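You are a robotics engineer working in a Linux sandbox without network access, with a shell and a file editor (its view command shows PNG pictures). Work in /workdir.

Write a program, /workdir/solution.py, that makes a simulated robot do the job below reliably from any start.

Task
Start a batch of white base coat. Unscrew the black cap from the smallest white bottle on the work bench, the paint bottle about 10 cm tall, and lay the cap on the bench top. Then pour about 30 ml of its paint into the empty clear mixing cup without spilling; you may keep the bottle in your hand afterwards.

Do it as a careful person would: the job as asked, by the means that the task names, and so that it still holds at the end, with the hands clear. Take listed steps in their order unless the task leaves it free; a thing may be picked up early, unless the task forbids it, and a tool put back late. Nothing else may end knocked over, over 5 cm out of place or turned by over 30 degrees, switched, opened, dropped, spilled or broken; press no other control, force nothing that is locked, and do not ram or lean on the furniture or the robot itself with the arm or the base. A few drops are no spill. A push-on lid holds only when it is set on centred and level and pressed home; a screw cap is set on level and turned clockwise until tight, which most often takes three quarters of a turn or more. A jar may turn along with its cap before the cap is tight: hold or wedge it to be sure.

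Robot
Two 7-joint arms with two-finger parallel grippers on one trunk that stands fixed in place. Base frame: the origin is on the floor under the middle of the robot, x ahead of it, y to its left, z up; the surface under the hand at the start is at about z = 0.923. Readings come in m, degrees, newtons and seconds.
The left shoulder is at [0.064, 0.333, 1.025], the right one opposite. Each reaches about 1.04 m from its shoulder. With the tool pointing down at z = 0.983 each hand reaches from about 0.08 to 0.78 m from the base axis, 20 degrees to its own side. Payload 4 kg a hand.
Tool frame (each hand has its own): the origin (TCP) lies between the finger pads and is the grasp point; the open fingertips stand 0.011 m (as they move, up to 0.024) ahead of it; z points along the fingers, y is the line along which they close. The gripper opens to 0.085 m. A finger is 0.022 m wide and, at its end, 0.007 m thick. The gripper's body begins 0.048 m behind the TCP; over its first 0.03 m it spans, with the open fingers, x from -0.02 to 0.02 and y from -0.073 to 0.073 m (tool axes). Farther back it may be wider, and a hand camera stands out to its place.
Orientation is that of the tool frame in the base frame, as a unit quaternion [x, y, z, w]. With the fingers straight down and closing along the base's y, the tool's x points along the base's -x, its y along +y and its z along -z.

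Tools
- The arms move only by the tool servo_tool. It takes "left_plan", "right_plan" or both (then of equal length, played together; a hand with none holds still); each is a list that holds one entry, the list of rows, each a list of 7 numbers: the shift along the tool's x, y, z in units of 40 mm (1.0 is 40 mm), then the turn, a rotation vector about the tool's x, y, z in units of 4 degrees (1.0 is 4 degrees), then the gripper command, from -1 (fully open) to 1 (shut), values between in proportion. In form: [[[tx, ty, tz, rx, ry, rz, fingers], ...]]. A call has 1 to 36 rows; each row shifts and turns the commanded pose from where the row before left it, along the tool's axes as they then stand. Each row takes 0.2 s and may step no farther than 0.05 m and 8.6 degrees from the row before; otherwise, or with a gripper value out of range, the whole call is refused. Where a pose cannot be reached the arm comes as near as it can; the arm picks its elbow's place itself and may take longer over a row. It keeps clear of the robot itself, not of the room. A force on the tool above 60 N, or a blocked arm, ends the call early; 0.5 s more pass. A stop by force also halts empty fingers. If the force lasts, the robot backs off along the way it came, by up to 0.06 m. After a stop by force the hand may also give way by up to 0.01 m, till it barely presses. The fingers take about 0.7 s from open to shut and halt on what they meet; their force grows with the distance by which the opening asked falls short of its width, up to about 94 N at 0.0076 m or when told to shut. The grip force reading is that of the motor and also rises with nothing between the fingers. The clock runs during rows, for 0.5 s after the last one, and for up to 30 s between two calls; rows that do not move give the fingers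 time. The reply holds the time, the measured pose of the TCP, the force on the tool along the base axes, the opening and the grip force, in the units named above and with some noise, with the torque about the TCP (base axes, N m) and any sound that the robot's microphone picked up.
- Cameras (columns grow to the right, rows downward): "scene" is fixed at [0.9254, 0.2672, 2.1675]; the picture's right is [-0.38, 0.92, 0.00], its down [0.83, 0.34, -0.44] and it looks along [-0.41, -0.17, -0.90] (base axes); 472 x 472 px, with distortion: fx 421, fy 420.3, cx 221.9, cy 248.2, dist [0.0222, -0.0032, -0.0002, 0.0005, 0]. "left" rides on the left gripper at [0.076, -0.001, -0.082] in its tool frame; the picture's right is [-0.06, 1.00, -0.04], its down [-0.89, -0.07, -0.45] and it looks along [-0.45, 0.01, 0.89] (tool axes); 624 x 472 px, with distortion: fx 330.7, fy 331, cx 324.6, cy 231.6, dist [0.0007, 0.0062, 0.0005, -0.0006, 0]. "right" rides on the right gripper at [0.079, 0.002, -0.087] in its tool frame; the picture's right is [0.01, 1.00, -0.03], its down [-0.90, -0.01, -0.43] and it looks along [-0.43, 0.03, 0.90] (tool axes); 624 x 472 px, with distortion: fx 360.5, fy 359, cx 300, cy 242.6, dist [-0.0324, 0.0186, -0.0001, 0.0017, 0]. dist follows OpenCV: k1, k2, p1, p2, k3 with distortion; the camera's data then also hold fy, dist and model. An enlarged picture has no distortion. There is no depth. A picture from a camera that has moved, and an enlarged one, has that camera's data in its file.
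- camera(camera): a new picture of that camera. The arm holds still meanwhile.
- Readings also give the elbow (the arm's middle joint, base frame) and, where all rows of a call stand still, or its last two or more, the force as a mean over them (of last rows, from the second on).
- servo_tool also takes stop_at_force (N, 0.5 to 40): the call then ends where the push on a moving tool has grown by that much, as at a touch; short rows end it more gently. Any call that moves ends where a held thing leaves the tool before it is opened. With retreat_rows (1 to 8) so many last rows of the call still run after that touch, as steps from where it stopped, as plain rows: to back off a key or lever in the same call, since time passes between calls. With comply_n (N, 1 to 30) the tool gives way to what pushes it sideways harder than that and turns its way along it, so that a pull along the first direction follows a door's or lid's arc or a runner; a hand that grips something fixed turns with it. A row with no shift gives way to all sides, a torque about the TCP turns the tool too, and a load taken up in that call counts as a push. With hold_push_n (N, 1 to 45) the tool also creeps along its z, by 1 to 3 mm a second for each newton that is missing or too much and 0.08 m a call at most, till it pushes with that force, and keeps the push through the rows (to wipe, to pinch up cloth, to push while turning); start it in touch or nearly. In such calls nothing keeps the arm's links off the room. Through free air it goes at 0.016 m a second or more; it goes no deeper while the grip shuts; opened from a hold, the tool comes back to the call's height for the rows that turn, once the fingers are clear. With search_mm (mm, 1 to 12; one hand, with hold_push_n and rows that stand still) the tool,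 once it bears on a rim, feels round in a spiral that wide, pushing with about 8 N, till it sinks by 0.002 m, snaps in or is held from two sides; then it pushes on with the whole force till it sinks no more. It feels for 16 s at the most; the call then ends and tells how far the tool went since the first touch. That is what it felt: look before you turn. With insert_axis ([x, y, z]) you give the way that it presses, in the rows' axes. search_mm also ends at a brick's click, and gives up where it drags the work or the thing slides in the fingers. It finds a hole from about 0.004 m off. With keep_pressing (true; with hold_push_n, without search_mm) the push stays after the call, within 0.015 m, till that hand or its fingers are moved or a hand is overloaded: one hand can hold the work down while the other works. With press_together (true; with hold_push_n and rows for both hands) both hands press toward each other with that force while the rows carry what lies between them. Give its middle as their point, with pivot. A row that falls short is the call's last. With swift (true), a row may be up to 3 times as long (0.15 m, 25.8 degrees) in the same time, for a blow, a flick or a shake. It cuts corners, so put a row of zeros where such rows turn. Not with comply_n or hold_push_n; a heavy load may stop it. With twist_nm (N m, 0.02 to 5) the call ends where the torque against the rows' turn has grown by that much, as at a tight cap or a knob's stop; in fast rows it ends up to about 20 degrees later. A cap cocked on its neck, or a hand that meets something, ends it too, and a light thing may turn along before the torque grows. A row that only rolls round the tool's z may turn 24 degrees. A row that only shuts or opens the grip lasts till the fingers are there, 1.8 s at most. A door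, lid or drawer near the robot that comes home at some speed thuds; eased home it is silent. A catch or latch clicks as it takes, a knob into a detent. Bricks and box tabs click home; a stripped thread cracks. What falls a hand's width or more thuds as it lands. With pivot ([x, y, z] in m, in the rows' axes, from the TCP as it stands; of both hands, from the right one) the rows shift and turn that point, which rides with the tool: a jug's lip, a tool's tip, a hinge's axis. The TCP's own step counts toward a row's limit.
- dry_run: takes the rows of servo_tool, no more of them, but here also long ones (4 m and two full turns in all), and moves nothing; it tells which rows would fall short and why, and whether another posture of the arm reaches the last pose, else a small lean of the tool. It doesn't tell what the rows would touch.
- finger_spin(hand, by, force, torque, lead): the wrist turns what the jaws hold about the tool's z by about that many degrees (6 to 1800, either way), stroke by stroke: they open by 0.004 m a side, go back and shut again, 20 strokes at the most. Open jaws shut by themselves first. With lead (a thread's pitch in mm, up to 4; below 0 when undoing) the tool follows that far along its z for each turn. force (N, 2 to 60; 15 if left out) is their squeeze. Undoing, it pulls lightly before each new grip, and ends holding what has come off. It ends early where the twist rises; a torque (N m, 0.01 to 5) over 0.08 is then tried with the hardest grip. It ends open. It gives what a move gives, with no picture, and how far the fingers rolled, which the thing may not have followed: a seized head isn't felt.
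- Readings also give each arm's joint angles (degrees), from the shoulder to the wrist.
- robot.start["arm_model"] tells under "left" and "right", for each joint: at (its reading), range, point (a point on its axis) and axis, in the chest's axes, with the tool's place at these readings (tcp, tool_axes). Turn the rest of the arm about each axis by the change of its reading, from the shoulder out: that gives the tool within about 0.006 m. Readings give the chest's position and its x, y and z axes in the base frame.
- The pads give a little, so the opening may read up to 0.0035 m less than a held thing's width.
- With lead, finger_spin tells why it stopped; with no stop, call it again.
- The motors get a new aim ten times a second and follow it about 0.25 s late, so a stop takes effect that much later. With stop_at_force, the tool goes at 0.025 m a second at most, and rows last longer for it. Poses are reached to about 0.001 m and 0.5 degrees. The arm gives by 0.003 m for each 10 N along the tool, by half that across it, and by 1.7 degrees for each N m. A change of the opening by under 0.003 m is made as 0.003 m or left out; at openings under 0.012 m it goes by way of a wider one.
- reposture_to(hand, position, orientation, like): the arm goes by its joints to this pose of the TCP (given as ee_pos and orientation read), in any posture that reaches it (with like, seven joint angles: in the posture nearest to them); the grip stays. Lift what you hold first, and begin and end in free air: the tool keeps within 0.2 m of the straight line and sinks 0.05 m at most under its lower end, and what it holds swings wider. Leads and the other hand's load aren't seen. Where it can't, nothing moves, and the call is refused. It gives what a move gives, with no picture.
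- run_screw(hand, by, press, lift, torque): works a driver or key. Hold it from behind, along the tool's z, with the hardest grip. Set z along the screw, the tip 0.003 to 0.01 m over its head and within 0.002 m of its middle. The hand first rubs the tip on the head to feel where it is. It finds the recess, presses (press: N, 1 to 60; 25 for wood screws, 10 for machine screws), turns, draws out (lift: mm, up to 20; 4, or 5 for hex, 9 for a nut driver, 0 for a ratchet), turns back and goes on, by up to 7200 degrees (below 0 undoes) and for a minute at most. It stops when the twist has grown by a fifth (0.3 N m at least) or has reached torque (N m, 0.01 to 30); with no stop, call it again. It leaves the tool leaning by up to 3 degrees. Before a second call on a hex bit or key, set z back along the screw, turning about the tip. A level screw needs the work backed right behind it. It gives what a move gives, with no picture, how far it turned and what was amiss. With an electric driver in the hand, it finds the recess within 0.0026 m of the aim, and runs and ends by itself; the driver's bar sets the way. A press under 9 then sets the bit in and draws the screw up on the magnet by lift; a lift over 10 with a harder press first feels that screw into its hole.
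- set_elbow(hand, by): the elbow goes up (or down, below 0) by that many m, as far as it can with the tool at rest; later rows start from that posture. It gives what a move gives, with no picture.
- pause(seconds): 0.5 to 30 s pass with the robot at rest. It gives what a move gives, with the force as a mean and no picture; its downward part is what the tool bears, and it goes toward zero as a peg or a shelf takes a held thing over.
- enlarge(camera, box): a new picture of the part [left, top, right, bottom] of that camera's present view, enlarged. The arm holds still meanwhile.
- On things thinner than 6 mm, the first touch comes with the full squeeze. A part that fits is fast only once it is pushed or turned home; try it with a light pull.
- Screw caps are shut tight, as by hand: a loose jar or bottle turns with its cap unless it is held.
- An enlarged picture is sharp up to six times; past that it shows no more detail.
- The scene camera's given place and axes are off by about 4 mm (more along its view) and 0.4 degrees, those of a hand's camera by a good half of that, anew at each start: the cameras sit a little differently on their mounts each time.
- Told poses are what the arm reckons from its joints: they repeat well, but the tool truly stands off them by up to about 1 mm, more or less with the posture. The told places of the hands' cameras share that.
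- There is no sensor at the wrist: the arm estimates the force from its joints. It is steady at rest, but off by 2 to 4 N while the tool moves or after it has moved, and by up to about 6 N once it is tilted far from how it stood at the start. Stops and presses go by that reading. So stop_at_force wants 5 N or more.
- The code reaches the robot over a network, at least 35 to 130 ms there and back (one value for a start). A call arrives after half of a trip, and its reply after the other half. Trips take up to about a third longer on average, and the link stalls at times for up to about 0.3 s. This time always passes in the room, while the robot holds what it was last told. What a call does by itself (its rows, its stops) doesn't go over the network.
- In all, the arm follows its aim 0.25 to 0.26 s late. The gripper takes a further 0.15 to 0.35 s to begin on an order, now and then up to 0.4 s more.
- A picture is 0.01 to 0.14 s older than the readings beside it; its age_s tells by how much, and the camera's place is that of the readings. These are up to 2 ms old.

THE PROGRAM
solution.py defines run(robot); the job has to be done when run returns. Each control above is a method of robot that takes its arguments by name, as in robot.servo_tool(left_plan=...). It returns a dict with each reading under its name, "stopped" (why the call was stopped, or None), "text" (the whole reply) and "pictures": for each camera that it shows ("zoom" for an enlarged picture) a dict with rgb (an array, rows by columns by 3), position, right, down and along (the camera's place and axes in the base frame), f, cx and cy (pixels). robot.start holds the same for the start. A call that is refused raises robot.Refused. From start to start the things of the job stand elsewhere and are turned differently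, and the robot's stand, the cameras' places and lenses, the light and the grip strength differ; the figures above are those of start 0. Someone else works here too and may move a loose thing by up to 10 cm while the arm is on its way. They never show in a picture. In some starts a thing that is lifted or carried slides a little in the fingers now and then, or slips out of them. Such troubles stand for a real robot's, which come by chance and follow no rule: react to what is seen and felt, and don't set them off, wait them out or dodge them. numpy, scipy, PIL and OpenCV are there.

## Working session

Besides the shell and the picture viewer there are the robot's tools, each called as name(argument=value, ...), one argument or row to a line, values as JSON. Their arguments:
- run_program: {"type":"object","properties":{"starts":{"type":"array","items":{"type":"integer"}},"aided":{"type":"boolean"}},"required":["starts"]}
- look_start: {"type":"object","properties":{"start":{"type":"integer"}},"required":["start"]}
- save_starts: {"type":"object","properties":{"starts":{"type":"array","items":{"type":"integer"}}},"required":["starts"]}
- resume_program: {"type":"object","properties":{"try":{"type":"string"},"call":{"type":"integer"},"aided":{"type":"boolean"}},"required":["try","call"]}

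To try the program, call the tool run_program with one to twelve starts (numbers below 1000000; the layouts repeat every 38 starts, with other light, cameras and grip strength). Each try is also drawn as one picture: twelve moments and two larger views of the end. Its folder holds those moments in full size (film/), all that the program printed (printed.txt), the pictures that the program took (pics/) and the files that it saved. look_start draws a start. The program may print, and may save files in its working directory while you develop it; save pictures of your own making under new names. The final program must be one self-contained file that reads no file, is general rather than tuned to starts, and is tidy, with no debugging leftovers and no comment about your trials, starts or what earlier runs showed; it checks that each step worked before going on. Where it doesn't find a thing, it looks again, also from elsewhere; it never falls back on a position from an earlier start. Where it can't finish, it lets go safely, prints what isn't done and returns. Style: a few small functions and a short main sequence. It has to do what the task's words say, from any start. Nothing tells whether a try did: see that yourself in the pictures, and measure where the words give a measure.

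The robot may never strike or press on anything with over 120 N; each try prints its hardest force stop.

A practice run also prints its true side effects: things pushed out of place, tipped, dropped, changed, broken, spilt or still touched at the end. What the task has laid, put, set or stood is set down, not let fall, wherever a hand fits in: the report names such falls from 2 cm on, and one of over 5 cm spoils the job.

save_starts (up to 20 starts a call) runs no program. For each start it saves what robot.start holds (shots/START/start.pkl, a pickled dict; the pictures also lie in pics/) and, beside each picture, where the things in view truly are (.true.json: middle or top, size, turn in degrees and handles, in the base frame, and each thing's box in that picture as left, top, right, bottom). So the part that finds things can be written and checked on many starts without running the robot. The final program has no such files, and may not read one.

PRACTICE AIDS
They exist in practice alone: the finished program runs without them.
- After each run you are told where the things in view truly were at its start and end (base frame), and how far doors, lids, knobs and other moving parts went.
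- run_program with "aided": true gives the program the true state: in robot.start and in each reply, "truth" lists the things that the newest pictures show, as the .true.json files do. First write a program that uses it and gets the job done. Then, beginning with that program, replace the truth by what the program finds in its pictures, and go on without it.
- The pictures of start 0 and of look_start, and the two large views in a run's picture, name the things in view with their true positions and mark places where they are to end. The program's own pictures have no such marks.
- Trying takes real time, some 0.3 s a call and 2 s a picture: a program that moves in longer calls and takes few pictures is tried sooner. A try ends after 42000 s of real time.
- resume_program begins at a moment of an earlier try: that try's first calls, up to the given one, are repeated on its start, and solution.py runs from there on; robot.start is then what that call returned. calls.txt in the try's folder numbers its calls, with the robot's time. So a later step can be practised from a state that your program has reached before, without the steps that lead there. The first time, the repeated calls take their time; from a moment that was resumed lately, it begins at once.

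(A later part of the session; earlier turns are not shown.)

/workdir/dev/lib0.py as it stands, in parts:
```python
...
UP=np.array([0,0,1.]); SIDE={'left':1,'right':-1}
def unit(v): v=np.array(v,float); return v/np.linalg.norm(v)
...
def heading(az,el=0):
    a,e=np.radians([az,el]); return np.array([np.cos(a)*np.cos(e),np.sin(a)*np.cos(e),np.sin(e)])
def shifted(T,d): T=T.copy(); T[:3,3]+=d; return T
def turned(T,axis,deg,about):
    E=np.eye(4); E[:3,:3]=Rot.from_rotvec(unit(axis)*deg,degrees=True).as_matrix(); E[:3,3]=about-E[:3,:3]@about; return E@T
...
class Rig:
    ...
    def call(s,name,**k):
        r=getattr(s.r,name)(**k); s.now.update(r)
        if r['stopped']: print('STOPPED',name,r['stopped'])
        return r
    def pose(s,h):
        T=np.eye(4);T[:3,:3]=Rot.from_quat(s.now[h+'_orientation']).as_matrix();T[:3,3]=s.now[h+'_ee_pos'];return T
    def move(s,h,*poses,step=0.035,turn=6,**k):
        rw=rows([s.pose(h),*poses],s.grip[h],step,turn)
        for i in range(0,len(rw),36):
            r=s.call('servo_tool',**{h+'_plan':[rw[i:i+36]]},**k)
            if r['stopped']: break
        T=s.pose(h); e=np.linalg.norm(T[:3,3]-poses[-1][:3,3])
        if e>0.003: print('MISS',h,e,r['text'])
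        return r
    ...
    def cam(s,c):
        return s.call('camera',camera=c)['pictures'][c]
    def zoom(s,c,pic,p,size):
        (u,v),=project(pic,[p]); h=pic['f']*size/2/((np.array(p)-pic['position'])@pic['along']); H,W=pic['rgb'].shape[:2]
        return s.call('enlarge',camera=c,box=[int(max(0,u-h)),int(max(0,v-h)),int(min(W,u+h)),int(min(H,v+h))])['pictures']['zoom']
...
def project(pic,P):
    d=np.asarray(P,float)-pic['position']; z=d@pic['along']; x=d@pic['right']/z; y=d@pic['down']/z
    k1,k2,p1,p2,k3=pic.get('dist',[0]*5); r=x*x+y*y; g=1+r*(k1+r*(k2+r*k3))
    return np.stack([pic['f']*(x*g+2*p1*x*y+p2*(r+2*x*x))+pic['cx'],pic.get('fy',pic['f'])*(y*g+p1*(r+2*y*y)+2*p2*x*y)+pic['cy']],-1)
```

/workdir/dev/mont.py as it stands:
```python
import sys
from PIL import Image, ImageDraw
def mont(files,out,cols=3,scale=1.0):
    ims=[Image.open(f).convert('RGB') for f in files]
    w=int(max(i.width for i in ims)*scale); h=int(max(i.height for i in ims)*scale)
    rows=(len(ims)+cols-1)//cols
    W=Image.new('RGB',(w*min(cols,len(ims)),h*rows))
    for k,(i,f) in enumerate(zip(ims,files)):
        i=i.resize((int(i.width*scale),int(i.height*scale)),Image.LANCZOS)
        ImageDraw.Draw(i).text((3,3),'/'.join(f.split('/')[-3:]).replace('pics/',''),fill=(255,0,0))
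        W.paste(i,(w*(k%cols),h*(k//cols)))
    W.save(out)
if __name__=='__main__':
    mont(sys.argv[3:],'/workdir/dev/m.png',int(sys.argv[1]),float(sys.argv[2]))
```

resume_program(
  try="runs/003_start0",
  call=24,
  aided=true,
)

```text
start 0: the program ran to its end; ended at 166 s after 49 calls; force stops 0; side effects: none; picture: runs/004_start0/film.png
truly, at the start (base frame, m): white paint bottle middle [0.422, -0.179, 0.971], turned -167.0 degrees; work bench top top [0.569, 0.144, 0.923], turned -90.0 degrees; mixing cup middle [0.388, -0.031, 0.964], turned -59.0 degrees; bottle cap middle [0.422, -0.179, 1.015], turned -167.0 degrees; bottle cap middle [0.544, 0.173, 1.082], turned -120.0 degrees; gloss clear bottle middle [0.544, 0.173, 1.006], turned -120.0 degrees; paper slip middle [0.525, -0.116, 0.926], its own corners [[0.497, -0.105, 0.925], [0.53, -0.145, 0.925], [0.552, -0.127, 0.925], [0.519, -0.087, 0.925]], 100% lying open; cup lid middle [0.525, -0.116, 0.926], turned -90.0 degrees; nitrile glove middle [0.557, -0.273, 0.933]; plastic bag middle [0.305, -0.621, 0.956]; tracing pad middle [0.531, -0.544, 0.961], turned -81.0 degrees; sketch pad middle [0.538, -0.556, 0.972], turned -83.0 degrees; wrapped panel pack middle [0.529, -0.544, 0.94], turned -84.0 degrees; bottle cap middle [0.537, 0.386, 1.119], turned -74.0 degrees
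truly, at the end (base frame, m): white paint bottle middle [0.368, -0.028, 1.083], turned -126.0 degrees; work bench top top [0.569, 0.144, 0.923], turned -90.0 degrees; mixing cup middle [0.388, -0.031, 0.964], turned -59.0 degrees; bottle cap middle [0.359, -0.302, 0.931], turned 46.0 degrees; paper slip middle [0.525, -0.116, 0.926], its own corners [[0.497, -0.105, 0.925], [0.53, -0.145, 0.925], [0.552, -0.127, 0.925], [0.519, -0.087, 0.925]], 100% lying open; cup lid middle [0.525, -0.116, 0.926], turned -90.0 degrees; nitrile glove middle [0.557, -0.273, 0.933]; bottle cap middle [0.544, 0.173, 1.082], turned -120.0 degrees; gloss clear bottle middle [0.544, 0.173, 1.006], turned -120.0 degrees; nitrile glove middle [0.751, -0.256, 0.934]; tracing pad middle [0.531, -0.544, 0.961], turned -81.0 degrees; sketch pad middle [0.538, -0.556, 0.972], turned -83.0 degrees; wrapped panel pack middle [0.529, -0.544, 0.94], turned -84.0 degrees; stir stick middle [0.626, -0.558, 0.982], turned -93.0 degrees; plastic bag middle [0.305, -0.621, 0.956]
ottle', 'centre': [0.326, -0.028, 1.053], 'size': [0.036, 0.036, 0.097], 'yaw': -104.0, 'tilt': 68, 'foot_top_z': [1.011, 1.094]} {'name': 'mixing cup', 'centre': [0.388, -0.031, 0.964], 'size': [0.08, 0.078, 0.082], 'yaw': -59.0, 'tilt': 0, 'foot_top_z': [0.923, 1.005]}
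72 t 145.9
    left [0.3204, -0.0316, 1.048] [-4.9, 39.5, -21.5, 139.9, 78.5, -76.4, -71.7] F [2.1, 2.7, 2.0] gap 0.032 41.1 el [0.3242, 0.3589, 1.3511]
{'name': 'white paint bottle', 'centre': [0.325, -0.028, 1.049], 'size': [0.036, 0.036, 0.097], 'yaw': -102.0, 'tilt': 72, 'foot_top_z': [1.011, 1.088]} {'name': 'mixing cup', 'centre': [0.388, -0.031, 0.964], 'size': [0.08, 0.078, 0.082], 'yaw': -59.0, 'tilt': 0, 'foot_top_z': [0.923, 1.005]}
75 t 149.4
    left [0.3203, -0.0303, 1.0452] [-5.2, 40.0, -21.6, 140.0, 78.7, -76.2, -74.1] F [1.0, 1.7, 1.1] gap 0.032 41.8 el [0.327, 0.36, 1.3491]
{'name': 'white paint bottle', 'centre': [0.325, -0.027, 1.047], 'size': [0.036, 0.036, 0.097], 'yaw': -100.0, 'tilt': 75, 'foot_top_z': [1.01, 1.083]} {'name': 'mixing cup', 'centre': [0.388, -0.031, 0.964], 'size': [0.08, 0.078, 0.082], 'yaw': -59.0, 'tilt': 0, 'foot_top_z': [0.923, 1.005]}
78 t 153.1
    left [0.3201, -0.0319, 1.0438] [-5.1, 40.5, -22.0, 140.5, 77.5, -76.1, -76.3] F [2.6, 2.5, 0.2] gap 0.032 42.0 el [0.33, 0.3599, 1.347]
{'name': 'white paint bottle', 'centre': [0.325, -0.028, 1.045], 'size': [0.036, 0.036, 0.097], 'yaw': -97.0, 'tilt': 78, 'foot_top_z': [1.011, 1.079]} {'name': 'mixing cup', 'centre': [0.388, -0.031, 0.964], 'size': [0.08, 0.078, 0.082], 'yaw': -59.0, 'tilt': 0, 'foot_top_z': [0.923, 1.005]}
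81 t 156.6
    left [0.3196, -0.0308, 1.0416] [-4.7, 40.4, -21.1, 140.2, 78.4, -76.3, -79.5] F [1.8, 1.2, 1.8] gap 0.032 41.1 el [0.33, 0.3581, 1.3459]
{'name': 'white paint bottle', 'centre': [0.324, -0.028, 1.042], 'size': [0.036, 0.036, 0.097], 'yaw': -95.0, 'tilt': 81, 'foot_top_z': [1.01, 1.074]} {'name': 'mixing cup', 'centre': [0.388, -0.031, 0.964], 'size': [0.08, 0.078, 0.082], 'yaw': -59.0, 'tilt': 0, 'foot_top_z': [0.923, 1.005]}
84 t 160.2
    left [0.3207, -0.0304, 1.0394] [-5.0, 41.2, -21.4, 140.1, 78.6, -76.3, -82.2] F [2.1, 1.7, 0.8] gap 0.032 41.1 el [0.3339, 0.3601, 1.3429]
{'name': 'white paint bottle', 'centre': [0.325, -0.027, 1.04], 'size': [0.036, 0.036, 0.097], 'yaw': -93.0, 'tilt': 84, 'foot_top_z': [1.01, 1.07]} {'name': 'mixing cup', 'centre': [0.388, -0.031, 0.964], 'size': [0.08, 0.078, 0.082], 'yaw': -59.0, 'tilt': 0, 'foot_top_z': [0.923, 1.005]}
```

```bash
cd /workdir; head -9 runs/004_start0/printed.txt; python3 dev/mont.py 4 0.75 $(ls runs/004_start0/pics/*.png | tail -n 16)
```

```text
over t 98.7
    right [0.3598, -0.2987, 0.9733] [-51.3, 51.8, -108.3, 115.0, 48.2, 87.9, 160.9] F [0.2, -0.3, -0.7] gap 0.0244 93.7 el [0.2531, -0.594, 1.2899]
STOPPED servo_tool stopped in row 16 (right hand): the force on the tool changed by as much as was asked; the commanded pose now lies on the row's line, as far along as the tool got
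MISS right 0.004513313638558664 time: 102.5
left_ee_pos: [0.3806, 0.0005, 1.0945]
left_orientation: [0.5, -0.5, 0.5, 0.5]
left_wrist_force: [0.8, 2.1, 1.0]
left_ft_torque: [-0.09, -0.07, -0.65]
left_finger_gap: 0.032
```

View /workdir/dev/m.png

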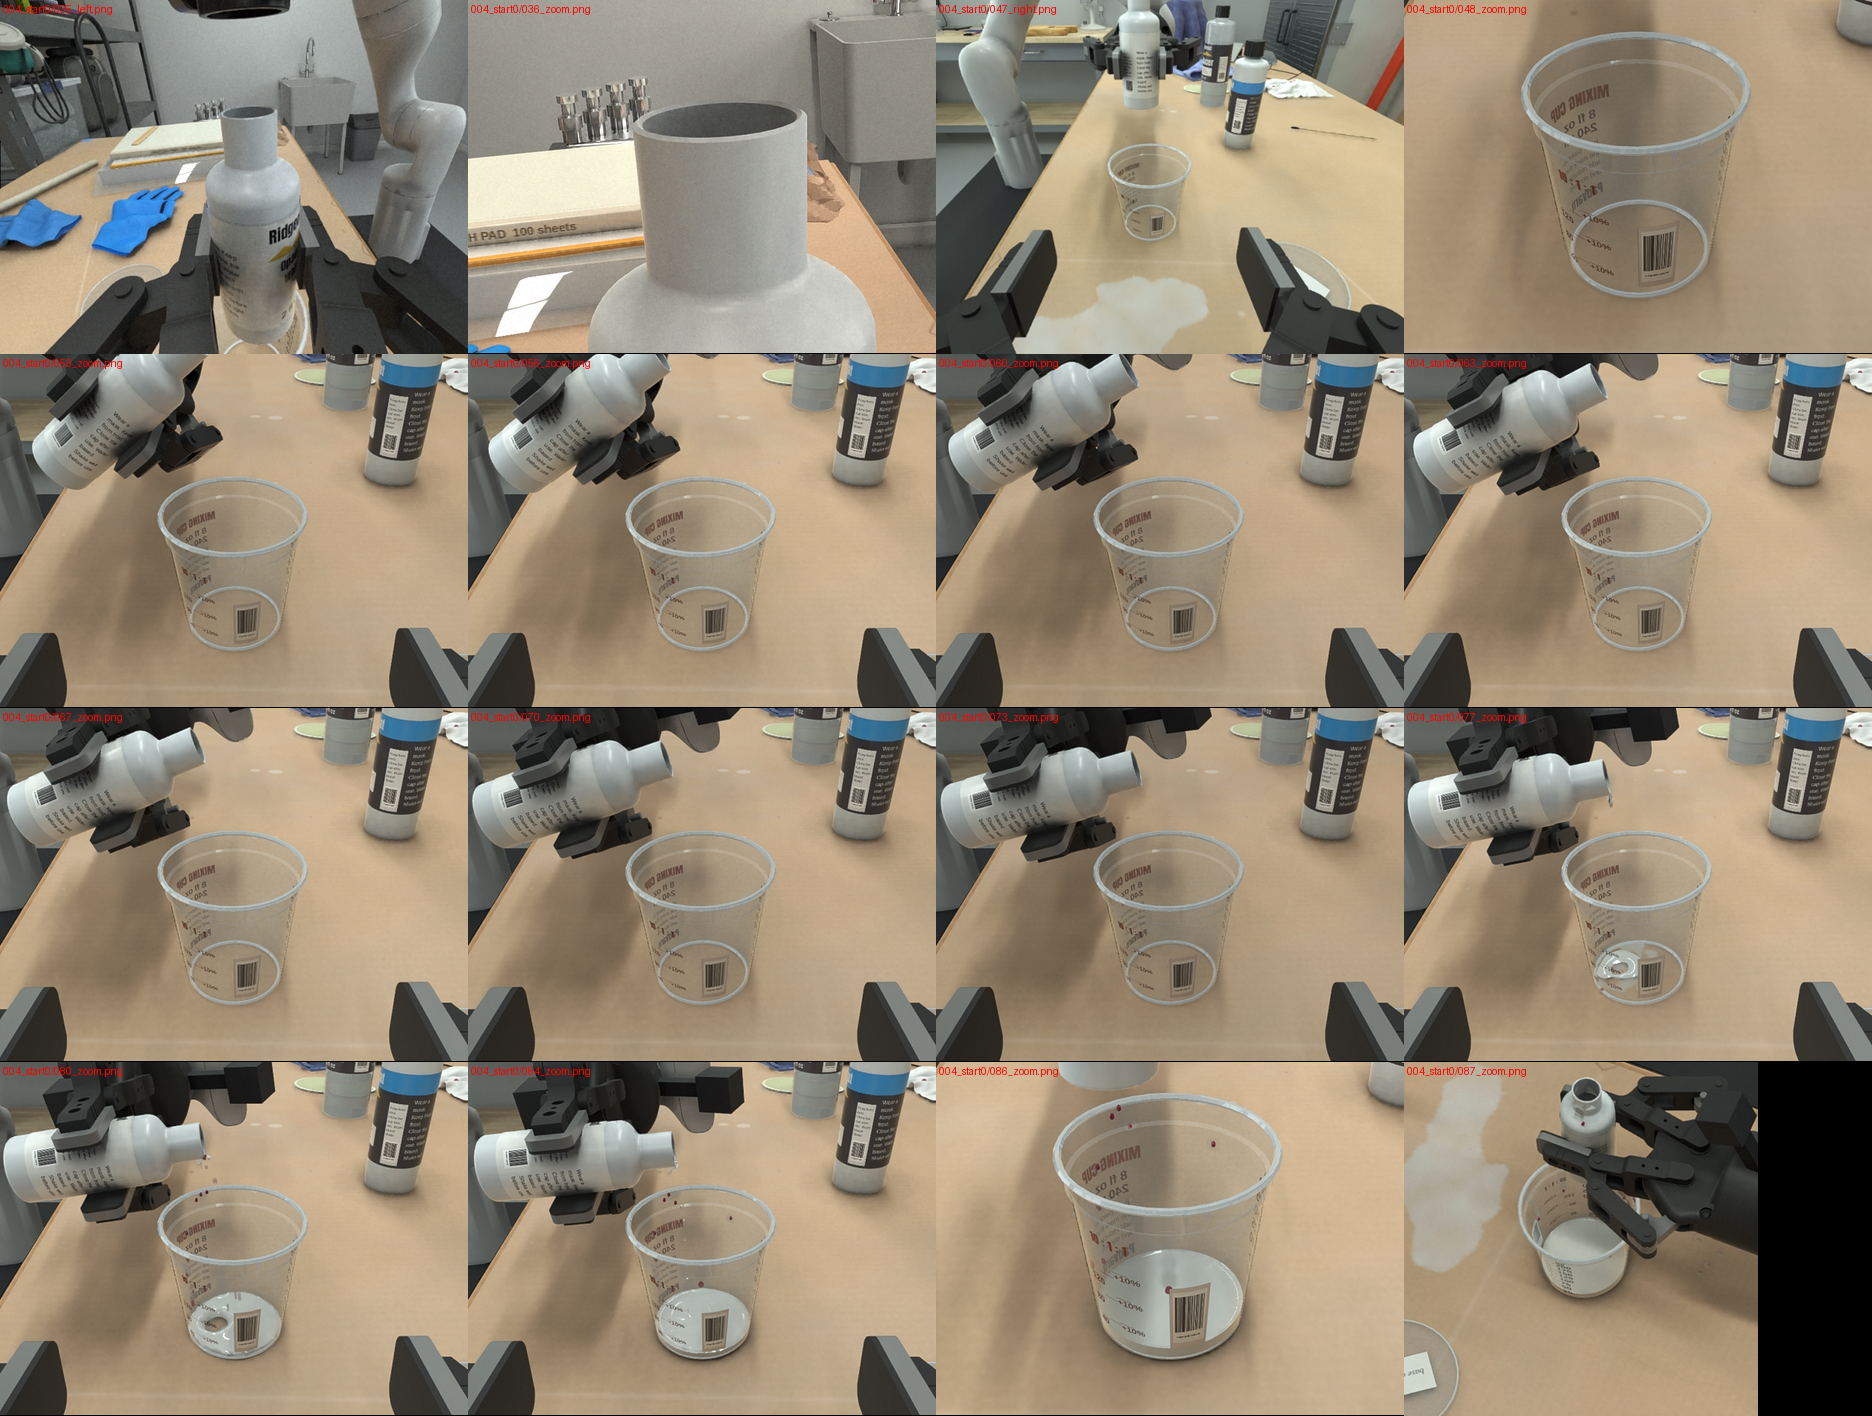

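```bash
cd /workdir; grep -A2 -E "^(down|view)" runs/004_start0/printed.txt | cut -c1-200; python3 dev/mont.py 2 1.5 runs/004_start0/pics/08[0467]_zoom.png; tail -8 runs/004_start0/calls.txt
```

```text
down t 102.5
    right [0.3599, -0.301, 0.9474] [-50.7, 53.6, -105.7, 118.2, 51.0, 85.1, 159.3] F [1.0, -0.4, 0.0] gap 0.0244 93.2 el [0.2611, -0.5981, 1.2799]
{'name': 'bottle cap', 'centre': [0.359, -0.302, 0.931], 'size': [0.025, 0.025, 0.017], 'yaw': 46.0, 'tilt': 1, 'foot_top_z': [0.923, 0.94]}
--
view t 123.7
    right [0.3879, -0.1909, 1.0528] [-23.2, 31.5, 5.1, 120.6, 117.8, -95.7, -23.3] F [0.5, 0.2, -0.1] gap 0.0849 0.1 el [0.2598, -0.4218, 1.3829]
50 t 127.6
66 159.2 s pause
67 159.2 s enlarge
68 160.2 s servo_tool
69 162.7 s pause
70 162.8 s enlarge
71 166.3 s servo_tool
72 166.4 s enlarge
73 166.4 s enlarge
```

View /workdir/dev/m.png

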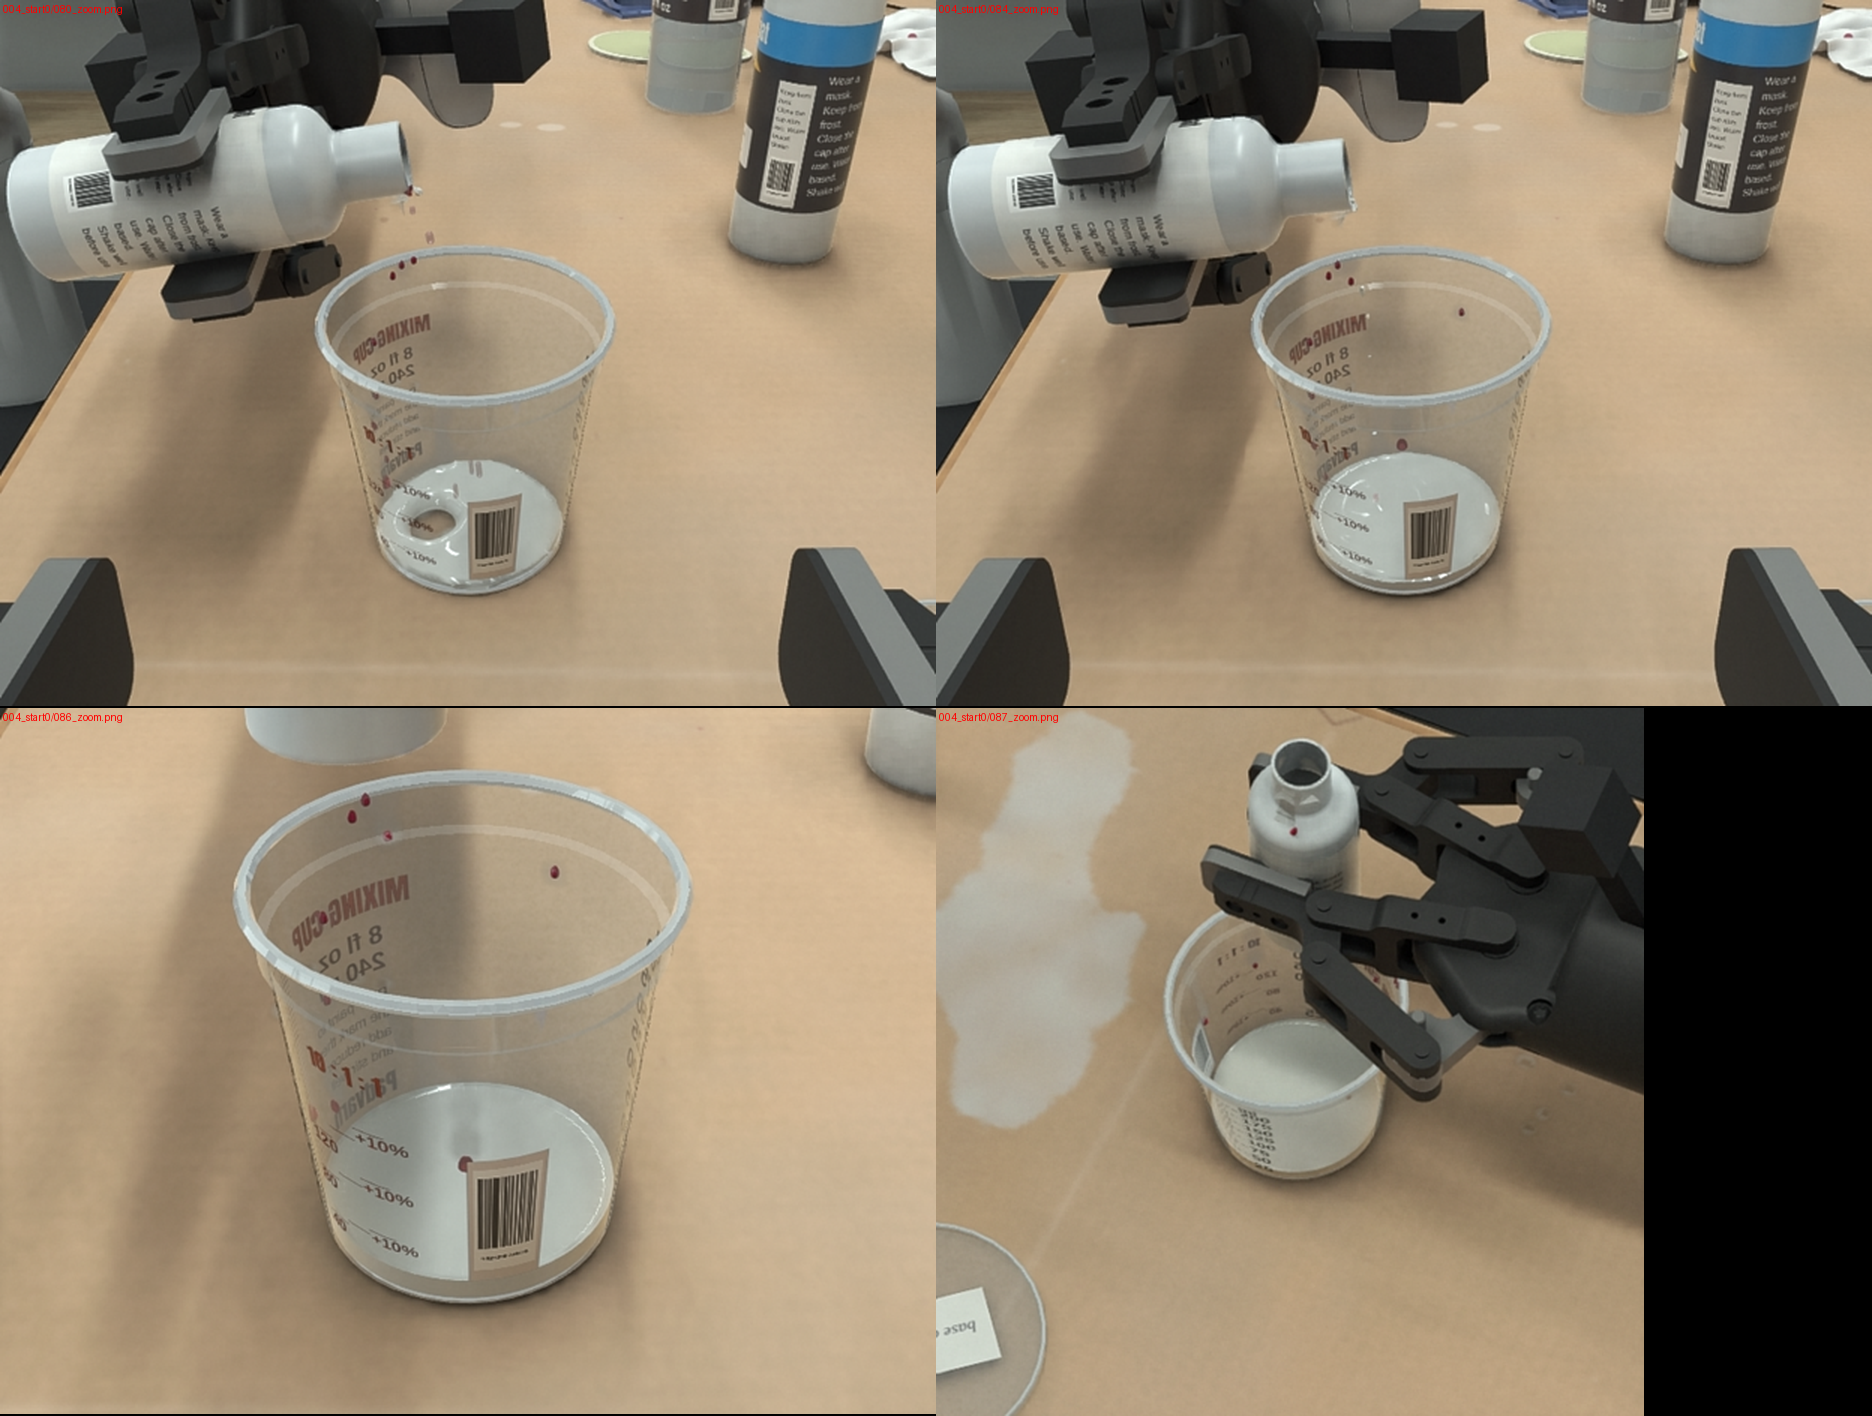

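```bash
cd /workdir/dev; cat > pic.py <<'E'
import json, numpy as np
from PIL import Image
def load(path):
    d=json.load(open(path.replace('.png','.json')))
    for k in ('position','right','down','along','dist'):
        if k in d: d[k]=np.array(d[k],float)
    d['rgb']=np.array(Image.open(path).convert('RGB')); d['path']=path; return d
E
cat > cal.py <<'E'
from lib0 import *; from pic import *
from scipy.optimize import minimize
from scipy.ndimage import map_coordinates, gaussian_filter
def pale(p,s=1.5):
    a=gaussian_filter(p['rgb'].astype(float),(s,s,0))+5; return np.log(a[...,2]/a[...,0])
def ring(c,r,n=180):
    t=np.linspace(0,2*np.pi,n,endpoint=False); return np.array(c)+r*np.c_[np.cos(t),np.sin(t),0*t]
def samp(im,p,P):
    uv=project(p,P); return map_coordinates(im,[uv[...,1],uv[...,0]],order=1,mode='nearest')
out=[]
for f in ['002_start0/pics/002_zoom','002_start0/pics/003_zoom','002_start0/pics/004_zoom','004_start0/pics/048_zoom']:
    p=load(f'/workdir/runs/{f}.png'); x=np.array([0.388,-0.031,0.923,0.0295])*1000
    for s in (8,4,2):
        im=pale(p,s)
        def cost(x):
            x=x/1000
            return -samp(im,p,ring(x[:3]+UP*0.081,0.038)).mean()-samp(im,p,ring(x[:3]+UP*0.001,x[3])).mean()
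        x=minimize(cost,x,method='Powell').x
    print(f,x); c=x[:3]/1000
    im=pale(p,0.5)
    print(' rim',[(r,round(samp(im,p,ring(c+UP*0.081,r/1000)).mean(),2)) for r in np.arange(36,40.1,0.5).tolist()])
    t=np.radians(np.arange(0,360,0.2)); z=np.arange(0.084,-0.002,-0.0002)
    r=0.0293+z/0.082*(0.0365-0.0293)
    P=c+np.stack([r[:,None]*np.cos(t),r[:,None]*np.sin(t),z[:,None]+0*t],-1)
    uv=project(p,P).astype(np.float32); u=cv2.remap(p['rgb'],uv[...,0],uv[...,1],cv2.INTER_CUBIC)
    for k in range(0,85,10):
        y=int((84-k)*5); 
        for x0 in range(0,1800,150): cv2.line(u,(x0,y),(x0+10,y),(0,0,255),1)
    out.append(u)
Image.fromarray(np.vstack(out[:3])).save('m.png')
E
python3 cal.py | sed 's/np.float64//g'
```

```text
002_start0/pics/002_zoom [382.3215 -40.1212 933.3417  28.0203]
 rim [(36.0, (-0.2)), (36.5, (-0.17)), (37.0, (-0.15)), (37.5, (-0.13)), (38.0, (-0.11)), (38.5, (-0.09)), (39.0, (-0.06)), (39.5, (-0.07)), (40.0, (-0.13))]
002_start0/pics/003_zoom [381.6795 -26.9592 942.9869  27.5698]
 rim [(36.0, (-0.35)), (36.5, (-0.26)), (37.0, (-0.16)), (37.5, (-0.09)), (38.0, (-0.05)), (38.5, (-0.06)), (39.0, (-0.12)), (39.5, (-0.24)), (40.0, (-0.34))]
002_start0/pics/004_zoom [407.2478 -20.8159 978.6375  27.9337]
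 rim [(36.0, (-0.28)), (36.5, (-0.24)), (37.0, (-0.2)), (37.5, (-0.15)), (38.0, (-0.1)), (38.5, (-0.06)), (39.0, (-0.05)), (39.5, (-0.08)), (40.0, (-0.14))]
004_start0/pics/048_zoom [387.3156 -33.6588 927.2791  28.2033]
 rim [(36.0, (-0.19)), (36.5, (-0.18)), (37.0, (-0.15)), (37.5, (-0.13)), (38.0, (-0.1)), (38.5, (-0.05)), (39.0, (-0.01)), (39.5, (0.02)), (40.0, (0.0))]
```

View /workdir/dev/m.png

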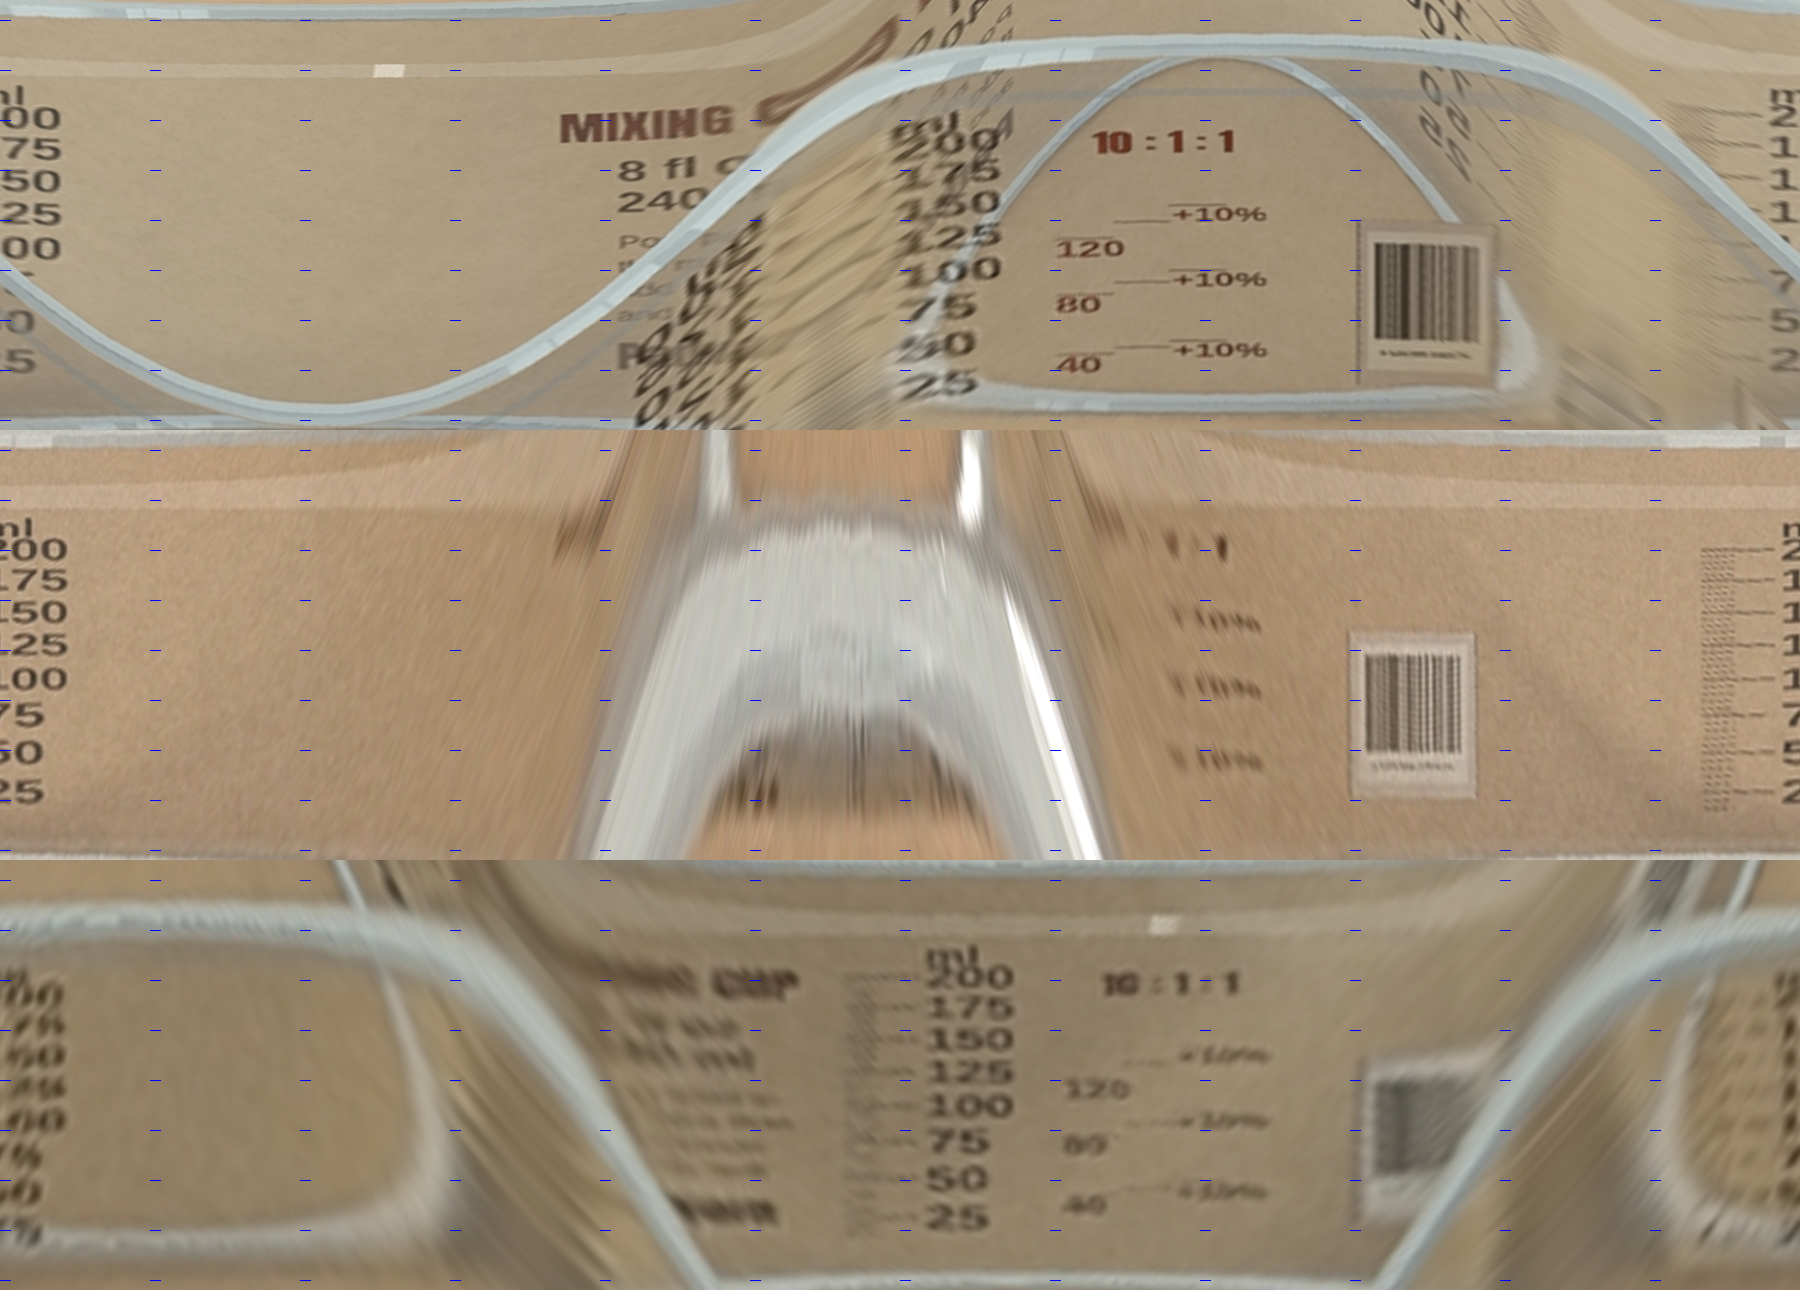

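```bash
cd /workdir/dev; cat > cal.py <<'E'
from lib0 import *; from pic import *
from scipy.optimize import minimize, least_squares
from scipy.ndimage import map_coordinates, gaussian_filter
def pale(p,s=1.5):
    a=gaussian_filter(p['rgb'].astype(float),(s,s,0))+5; return np.log(a[...,2]/a[...,0])
def ring(c,r,n=180):
    t=np.linspace(0,2*np.pi,n,endpoint=False); return np.array(c)+r*np.c_[np.cos(t),np.sin(t),0*t]
def samp(im,uv): return map_coordinates(im,[uv[...,1],uv[...,0]],order=1,mode='nearest')
def ridge(p,c,r,w):
    uv=project(p,ring(c,r)); t=np.roll(uv,-1,0)-np.roll(uv,1,0); n=t[:,::-1]*[1,-1]; n/=np.linalg.norm(n,axis=1)[:,None]
    k=p['f']/((c-p['position'])@p['along'])/1000
    im=pale(p,0.8*k)-pale(p,2*k)
    o=np.linspace(-w*k,w*k,121); v=samp(im,uv[:,None]+o[:,None]*n[:,None]); 
    return uv+o[v.argmax(1)][:,None]*n,n/k
fs=['002_start0/pics/002_zoom','002_start0/pics/003_zoom','002_start0/pics/004_zoom','004_start0/pics/048_zoom']
ps=[load(f'/workdir/runs/{f}.png') for f in fs]
c0=np.array([0.388,-0.031,0.923]); x=np.r_[0.040,0.081,0.0293,np.zeros(12)]
for w in (6,3,2,2):
    obs=[(ridge(p,c0+x[3+3*i:6+3*i]+UP*x[1],x[0],w),ridge(p,c0+x[3+3*i:6+3*i]+UP*0.001,x[2],w)) for i,p in enumerate(ps)]
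    def res(x):
        o=[]
        for i,(p,(a,b)) in enumerate(zip(ps,obs)):
            c=c0+x[3+3*i:6+3*i]
            o+=[((project(p,ring(c+UP*x[1],x[0]))-a[0])*a[1]).sum(1),((project(p,ring(c+UP*0.001,x[2]))-b[0])*b[1]).sum(1)]
        return np.r_[np.concatenate(o),x[3:]*50]
    r=least_squares(res,x,loss='cauchy',f_scale=0.2,x_scale=0.001); x=r.x
print(x*1000,np.median(np.abs(r.fun)))
out=[]
for i,p in enumerate(ps):
    c=c0+x[3+3*i:6+3*i]
    t=np.radians(np.arange(0,360,0.2)+100); z=np.arange(0.064,-0.002,-0.0002)
    r=0.0301+z/0.082*(0.0381-0.0301)
    P=c+np.stack([r[:,None]*np.cos(t),r[:,None]*np.sin(t),z[:,None]+0*t],-1)
    uv=project(p,P).astype(np.float32); u=cv2.remap(p['rgb'],uv[...,0],uv[...,1],cv2.INTER_CUBIC)
    for k in range(0,65,10):
        y=int((64-k)*5); 
        for x0 in range(0,1800,50): cv2.line(u,(x0,y),(x0+10,y),(0,0,255),1)
    out.append(u)
Image.fromarray(np.vstack(out)).save('m.png')
E
python3 cal.py | sed 's/np.float64//g'
```

```text
[40.7221 81.4247 28.9524 -1.1656  0.3784 -2.4589 -1.5897  3.1039  1.3699 -4.3852 -3.0134  2.7574 -0.9656  3.0644 -0.6213] 0.10138800733334782
```

View /workdir/dev/m.png

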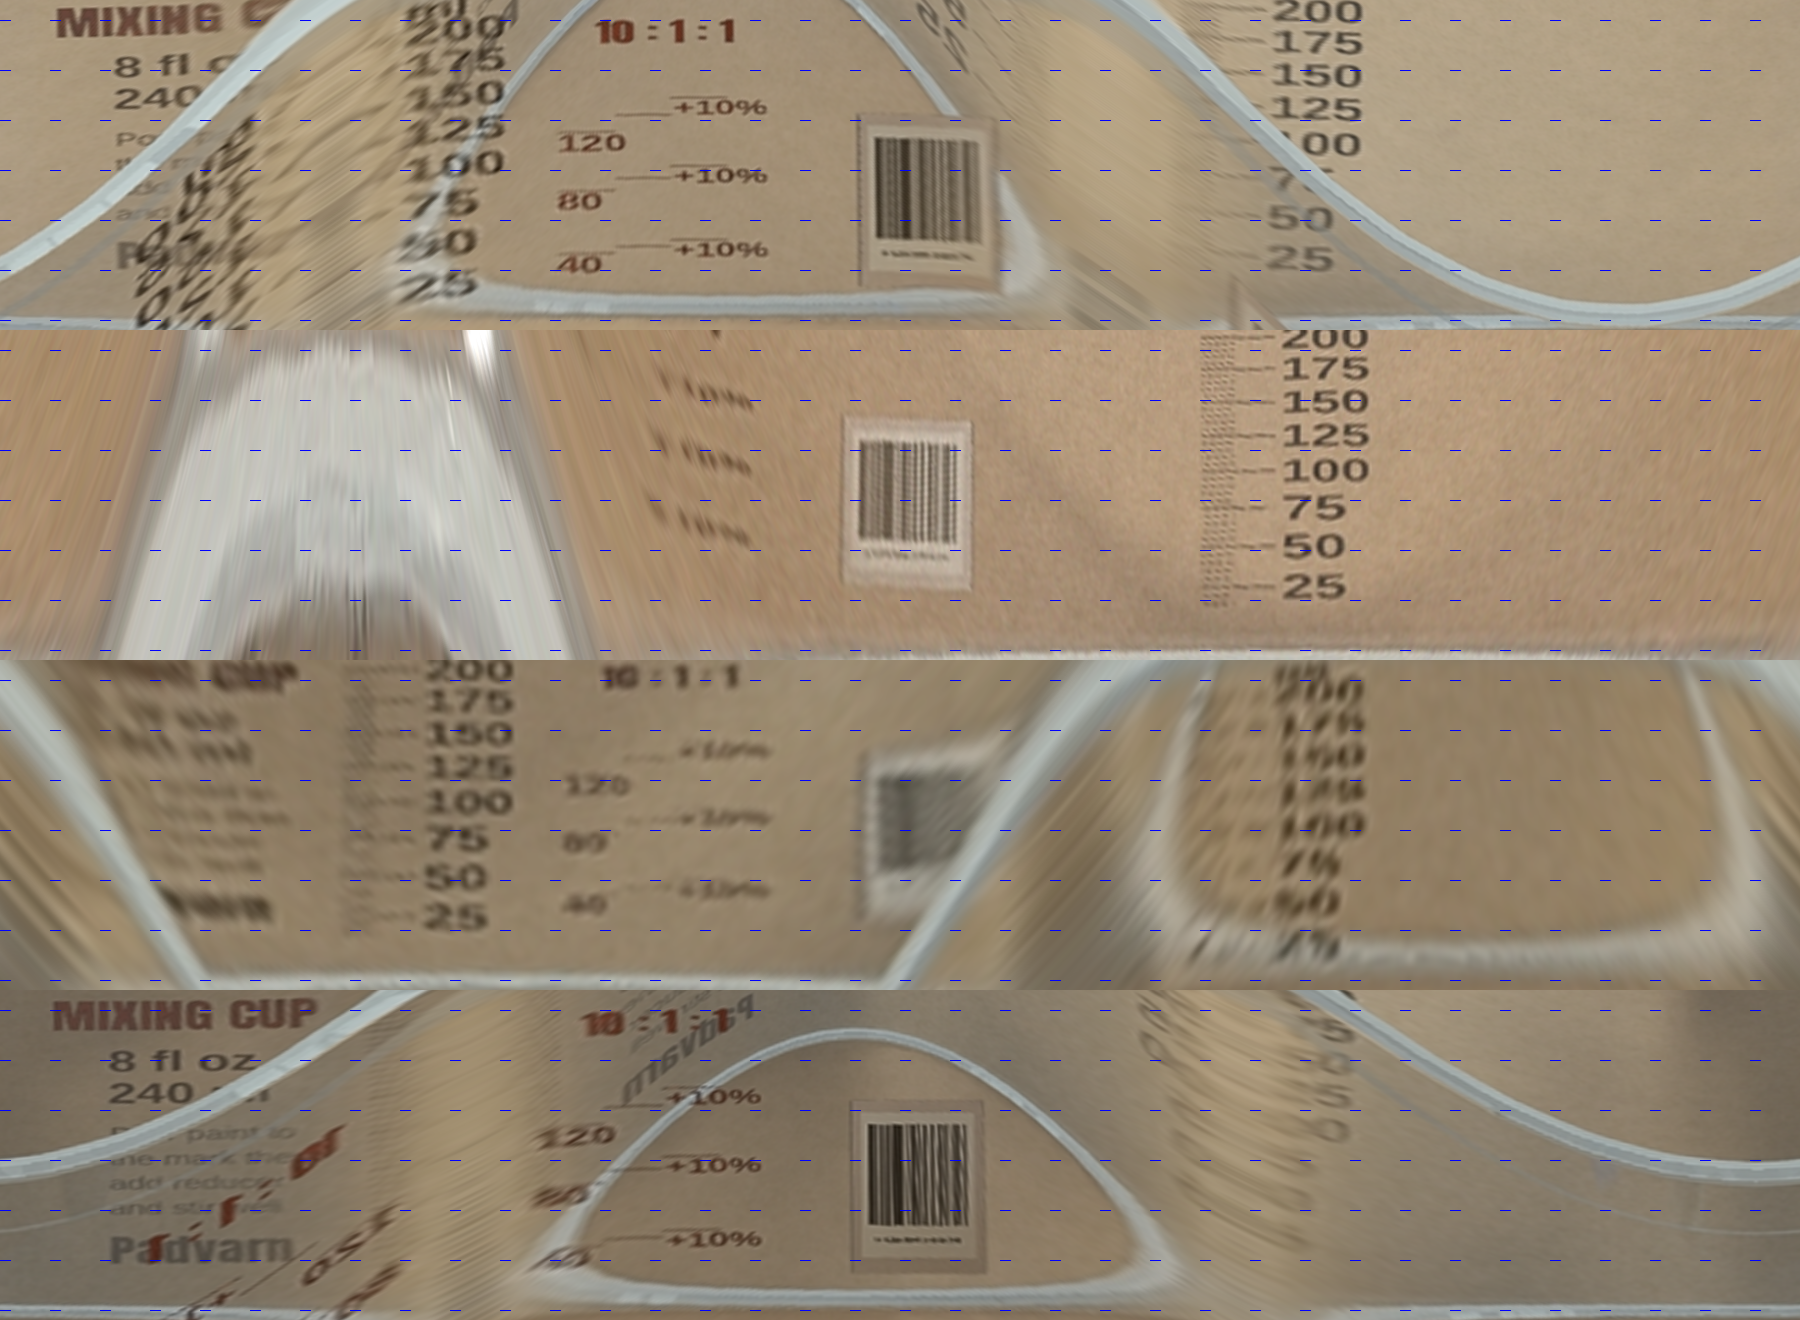

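```bash
cd /workdir; sed -n 36,44p runs/004_start0/calls.txt; cat > dev/lib1.py <<'E'
from scipy.ndimage import map_coordinates
from scipy.optimize import least_squares
def blur(a,s): return cv2.GaussianBlur(a,(0,0),max(s,0.5))
def pale(p,s):
    a=blur(p['rgb'].astype(np.float32),s)+10; return np.log(a[...,2]/a[...,0])
def ring(c,r,n=90):
    t=np.linspace(0,2*np.pi,n,endpoint=False); return np.array(c)+r*np.c_[np.cos(t),np.sin(t),0*t]
def samp(im,uv): return map_coordinates(im,[uv[...,1],uv[...,0]],order=1,mode='nearest')
def normals(uv):
    t=np.roll(uv,-1,0)-np.roll(uv,1,0); n=t[:,::-1]*[1,-1]; n/=np.linalg.norm(n,axis=1)[:,None]
    return n*np.sign(((uv-uv.mean(0))*n).sum())
def ppm(p,c): return p['f']/((c-p['position'])@p['along'])/1000
def cup_outline(p,c): return [project(p,ring(c+UP*0.0814,0.0407)),project(p,ring(c+UP*0.001,0.02895))]
def fit_cup(p,c):
    k=ppm(p,c); im=pale(p,0.8*k)-pale(p,2*k)
    for w in (6,3,2):
        o=cup_outline(p,c); n=np.vstack([normals(u) for u in o]); uv=np.vstack(o)
        s=np.linspace(-w*k,w*k,61); hit=uv+s[samp(im,uv[:,None]+s[:,None]*n[:,None]).argmax(1)][:,None]*n
        r=least_squares(lambda c:((np.vstack(cup_outline(p,c))-hit)*n).sum(1)/k,c,loss='cauchy',f_scale=0.3,x_scale=0.001); c=r.x
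    return c,np.mean(np.abs(r.fun)<0.4)
def ml(h): r0,r1=0.0297+0.102*0.0012,0.0297+0.102*h; return 1e6*np.pi/3*(h-0.0012)*(r0*r0+r0*r1+r1*r1)
def level(p,c):
    k=ppm(p,c); im=pale(p,0.25*k); hs=np.arange(0.001,0.025,0.0001); S=[]
    toward=(ring(c,1)-c)@unit((p['position']-c)*[1,1,0])
    for h in hs:
        uv=project(p,ring(c+UP*h,0.0297+0.102*h)); n=normals(uv)*0.5*k
        e=np.clip(samp(im,uv-n)-samp(im,uv+n),-0.15,0.15); S.append([e[toward>0.4].mean(),e[toward<-0.4].mean()])
    S=np.array(S); return hs[S.argmax(0)],S.max(0)
E
cat > dev/e3.py <<'E'
def run(robot):
    g=Rig(robot); C,H='right','left'; z0=0.923
    g.call('pause',seconds=0.5)
    g.grip={C:-1,H:1-2*0.028/0.085}
    scene=g.cam('scene')
    cup=np.array([0.388,-0.031,z0])
    p=g.cam(C); c,q=fit_cup(g.zoom(C,p,cup+UP*0.06,0.15),cup); print(c,q)
    G=g.pose(H); mouth=G[:3,3]+UP*0.057; d=heading(0); ax=np.cross(UP,d); lip=mouth+d*0.009
    def at(t,h=0.025): return shifted(turned(G,ax,t,lip),cup+UP*(0.082+h)+d*0.0-lip)
    def at2(t): return at(t,0.017+0.06*np.cos(np.radians(t)))
    g.move(H,at(0,0.13),at(30,0.11),at(45,0.09),at(60,0.06),at2(70))
    for t in (78,82,84,85,86,87,88,89,90,90,90,90,90):
        g.move(H,at2(t),turn=4)
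        h,s=level(g.zoom(C,p,cup+UP*0.06,0.15),c); print(g.now['time'],t,h*1000,s,ml(h.mean()).round(1))
    g.move(H,at2(70),at(60,0.06))
    for i in range(2):
        h,s=level(g.zoom(C,p,cup+UP*0.06,0.15),c); print(g.now['time'],t,h*1000,s,ml(h.mean()).round(1)); g.call('pause',seconds=2)
    g.move(H,at(45,0.09),at(0,0.13),shifted(at(0,0.15),[0,0.1,0]))
    g.zoom(C,p,cup+UP*0.03,0.25); g.zoom('scene',scene,cup+UP*0.04,0.25)
E
cat dev/lib0.py dev/lib1.py dev/e3.py > solution.py
```

```text
36 122.2 s servo_tool
37 123.7 s servo_tool
38 123.8 s camera
39 123.8 s enlarge
40 126.4 s servo_tool
41 127.6 s servo_tool
42 130.1 s pause
43 130.1 s enlarge
44 131.3 s servo_tool
```

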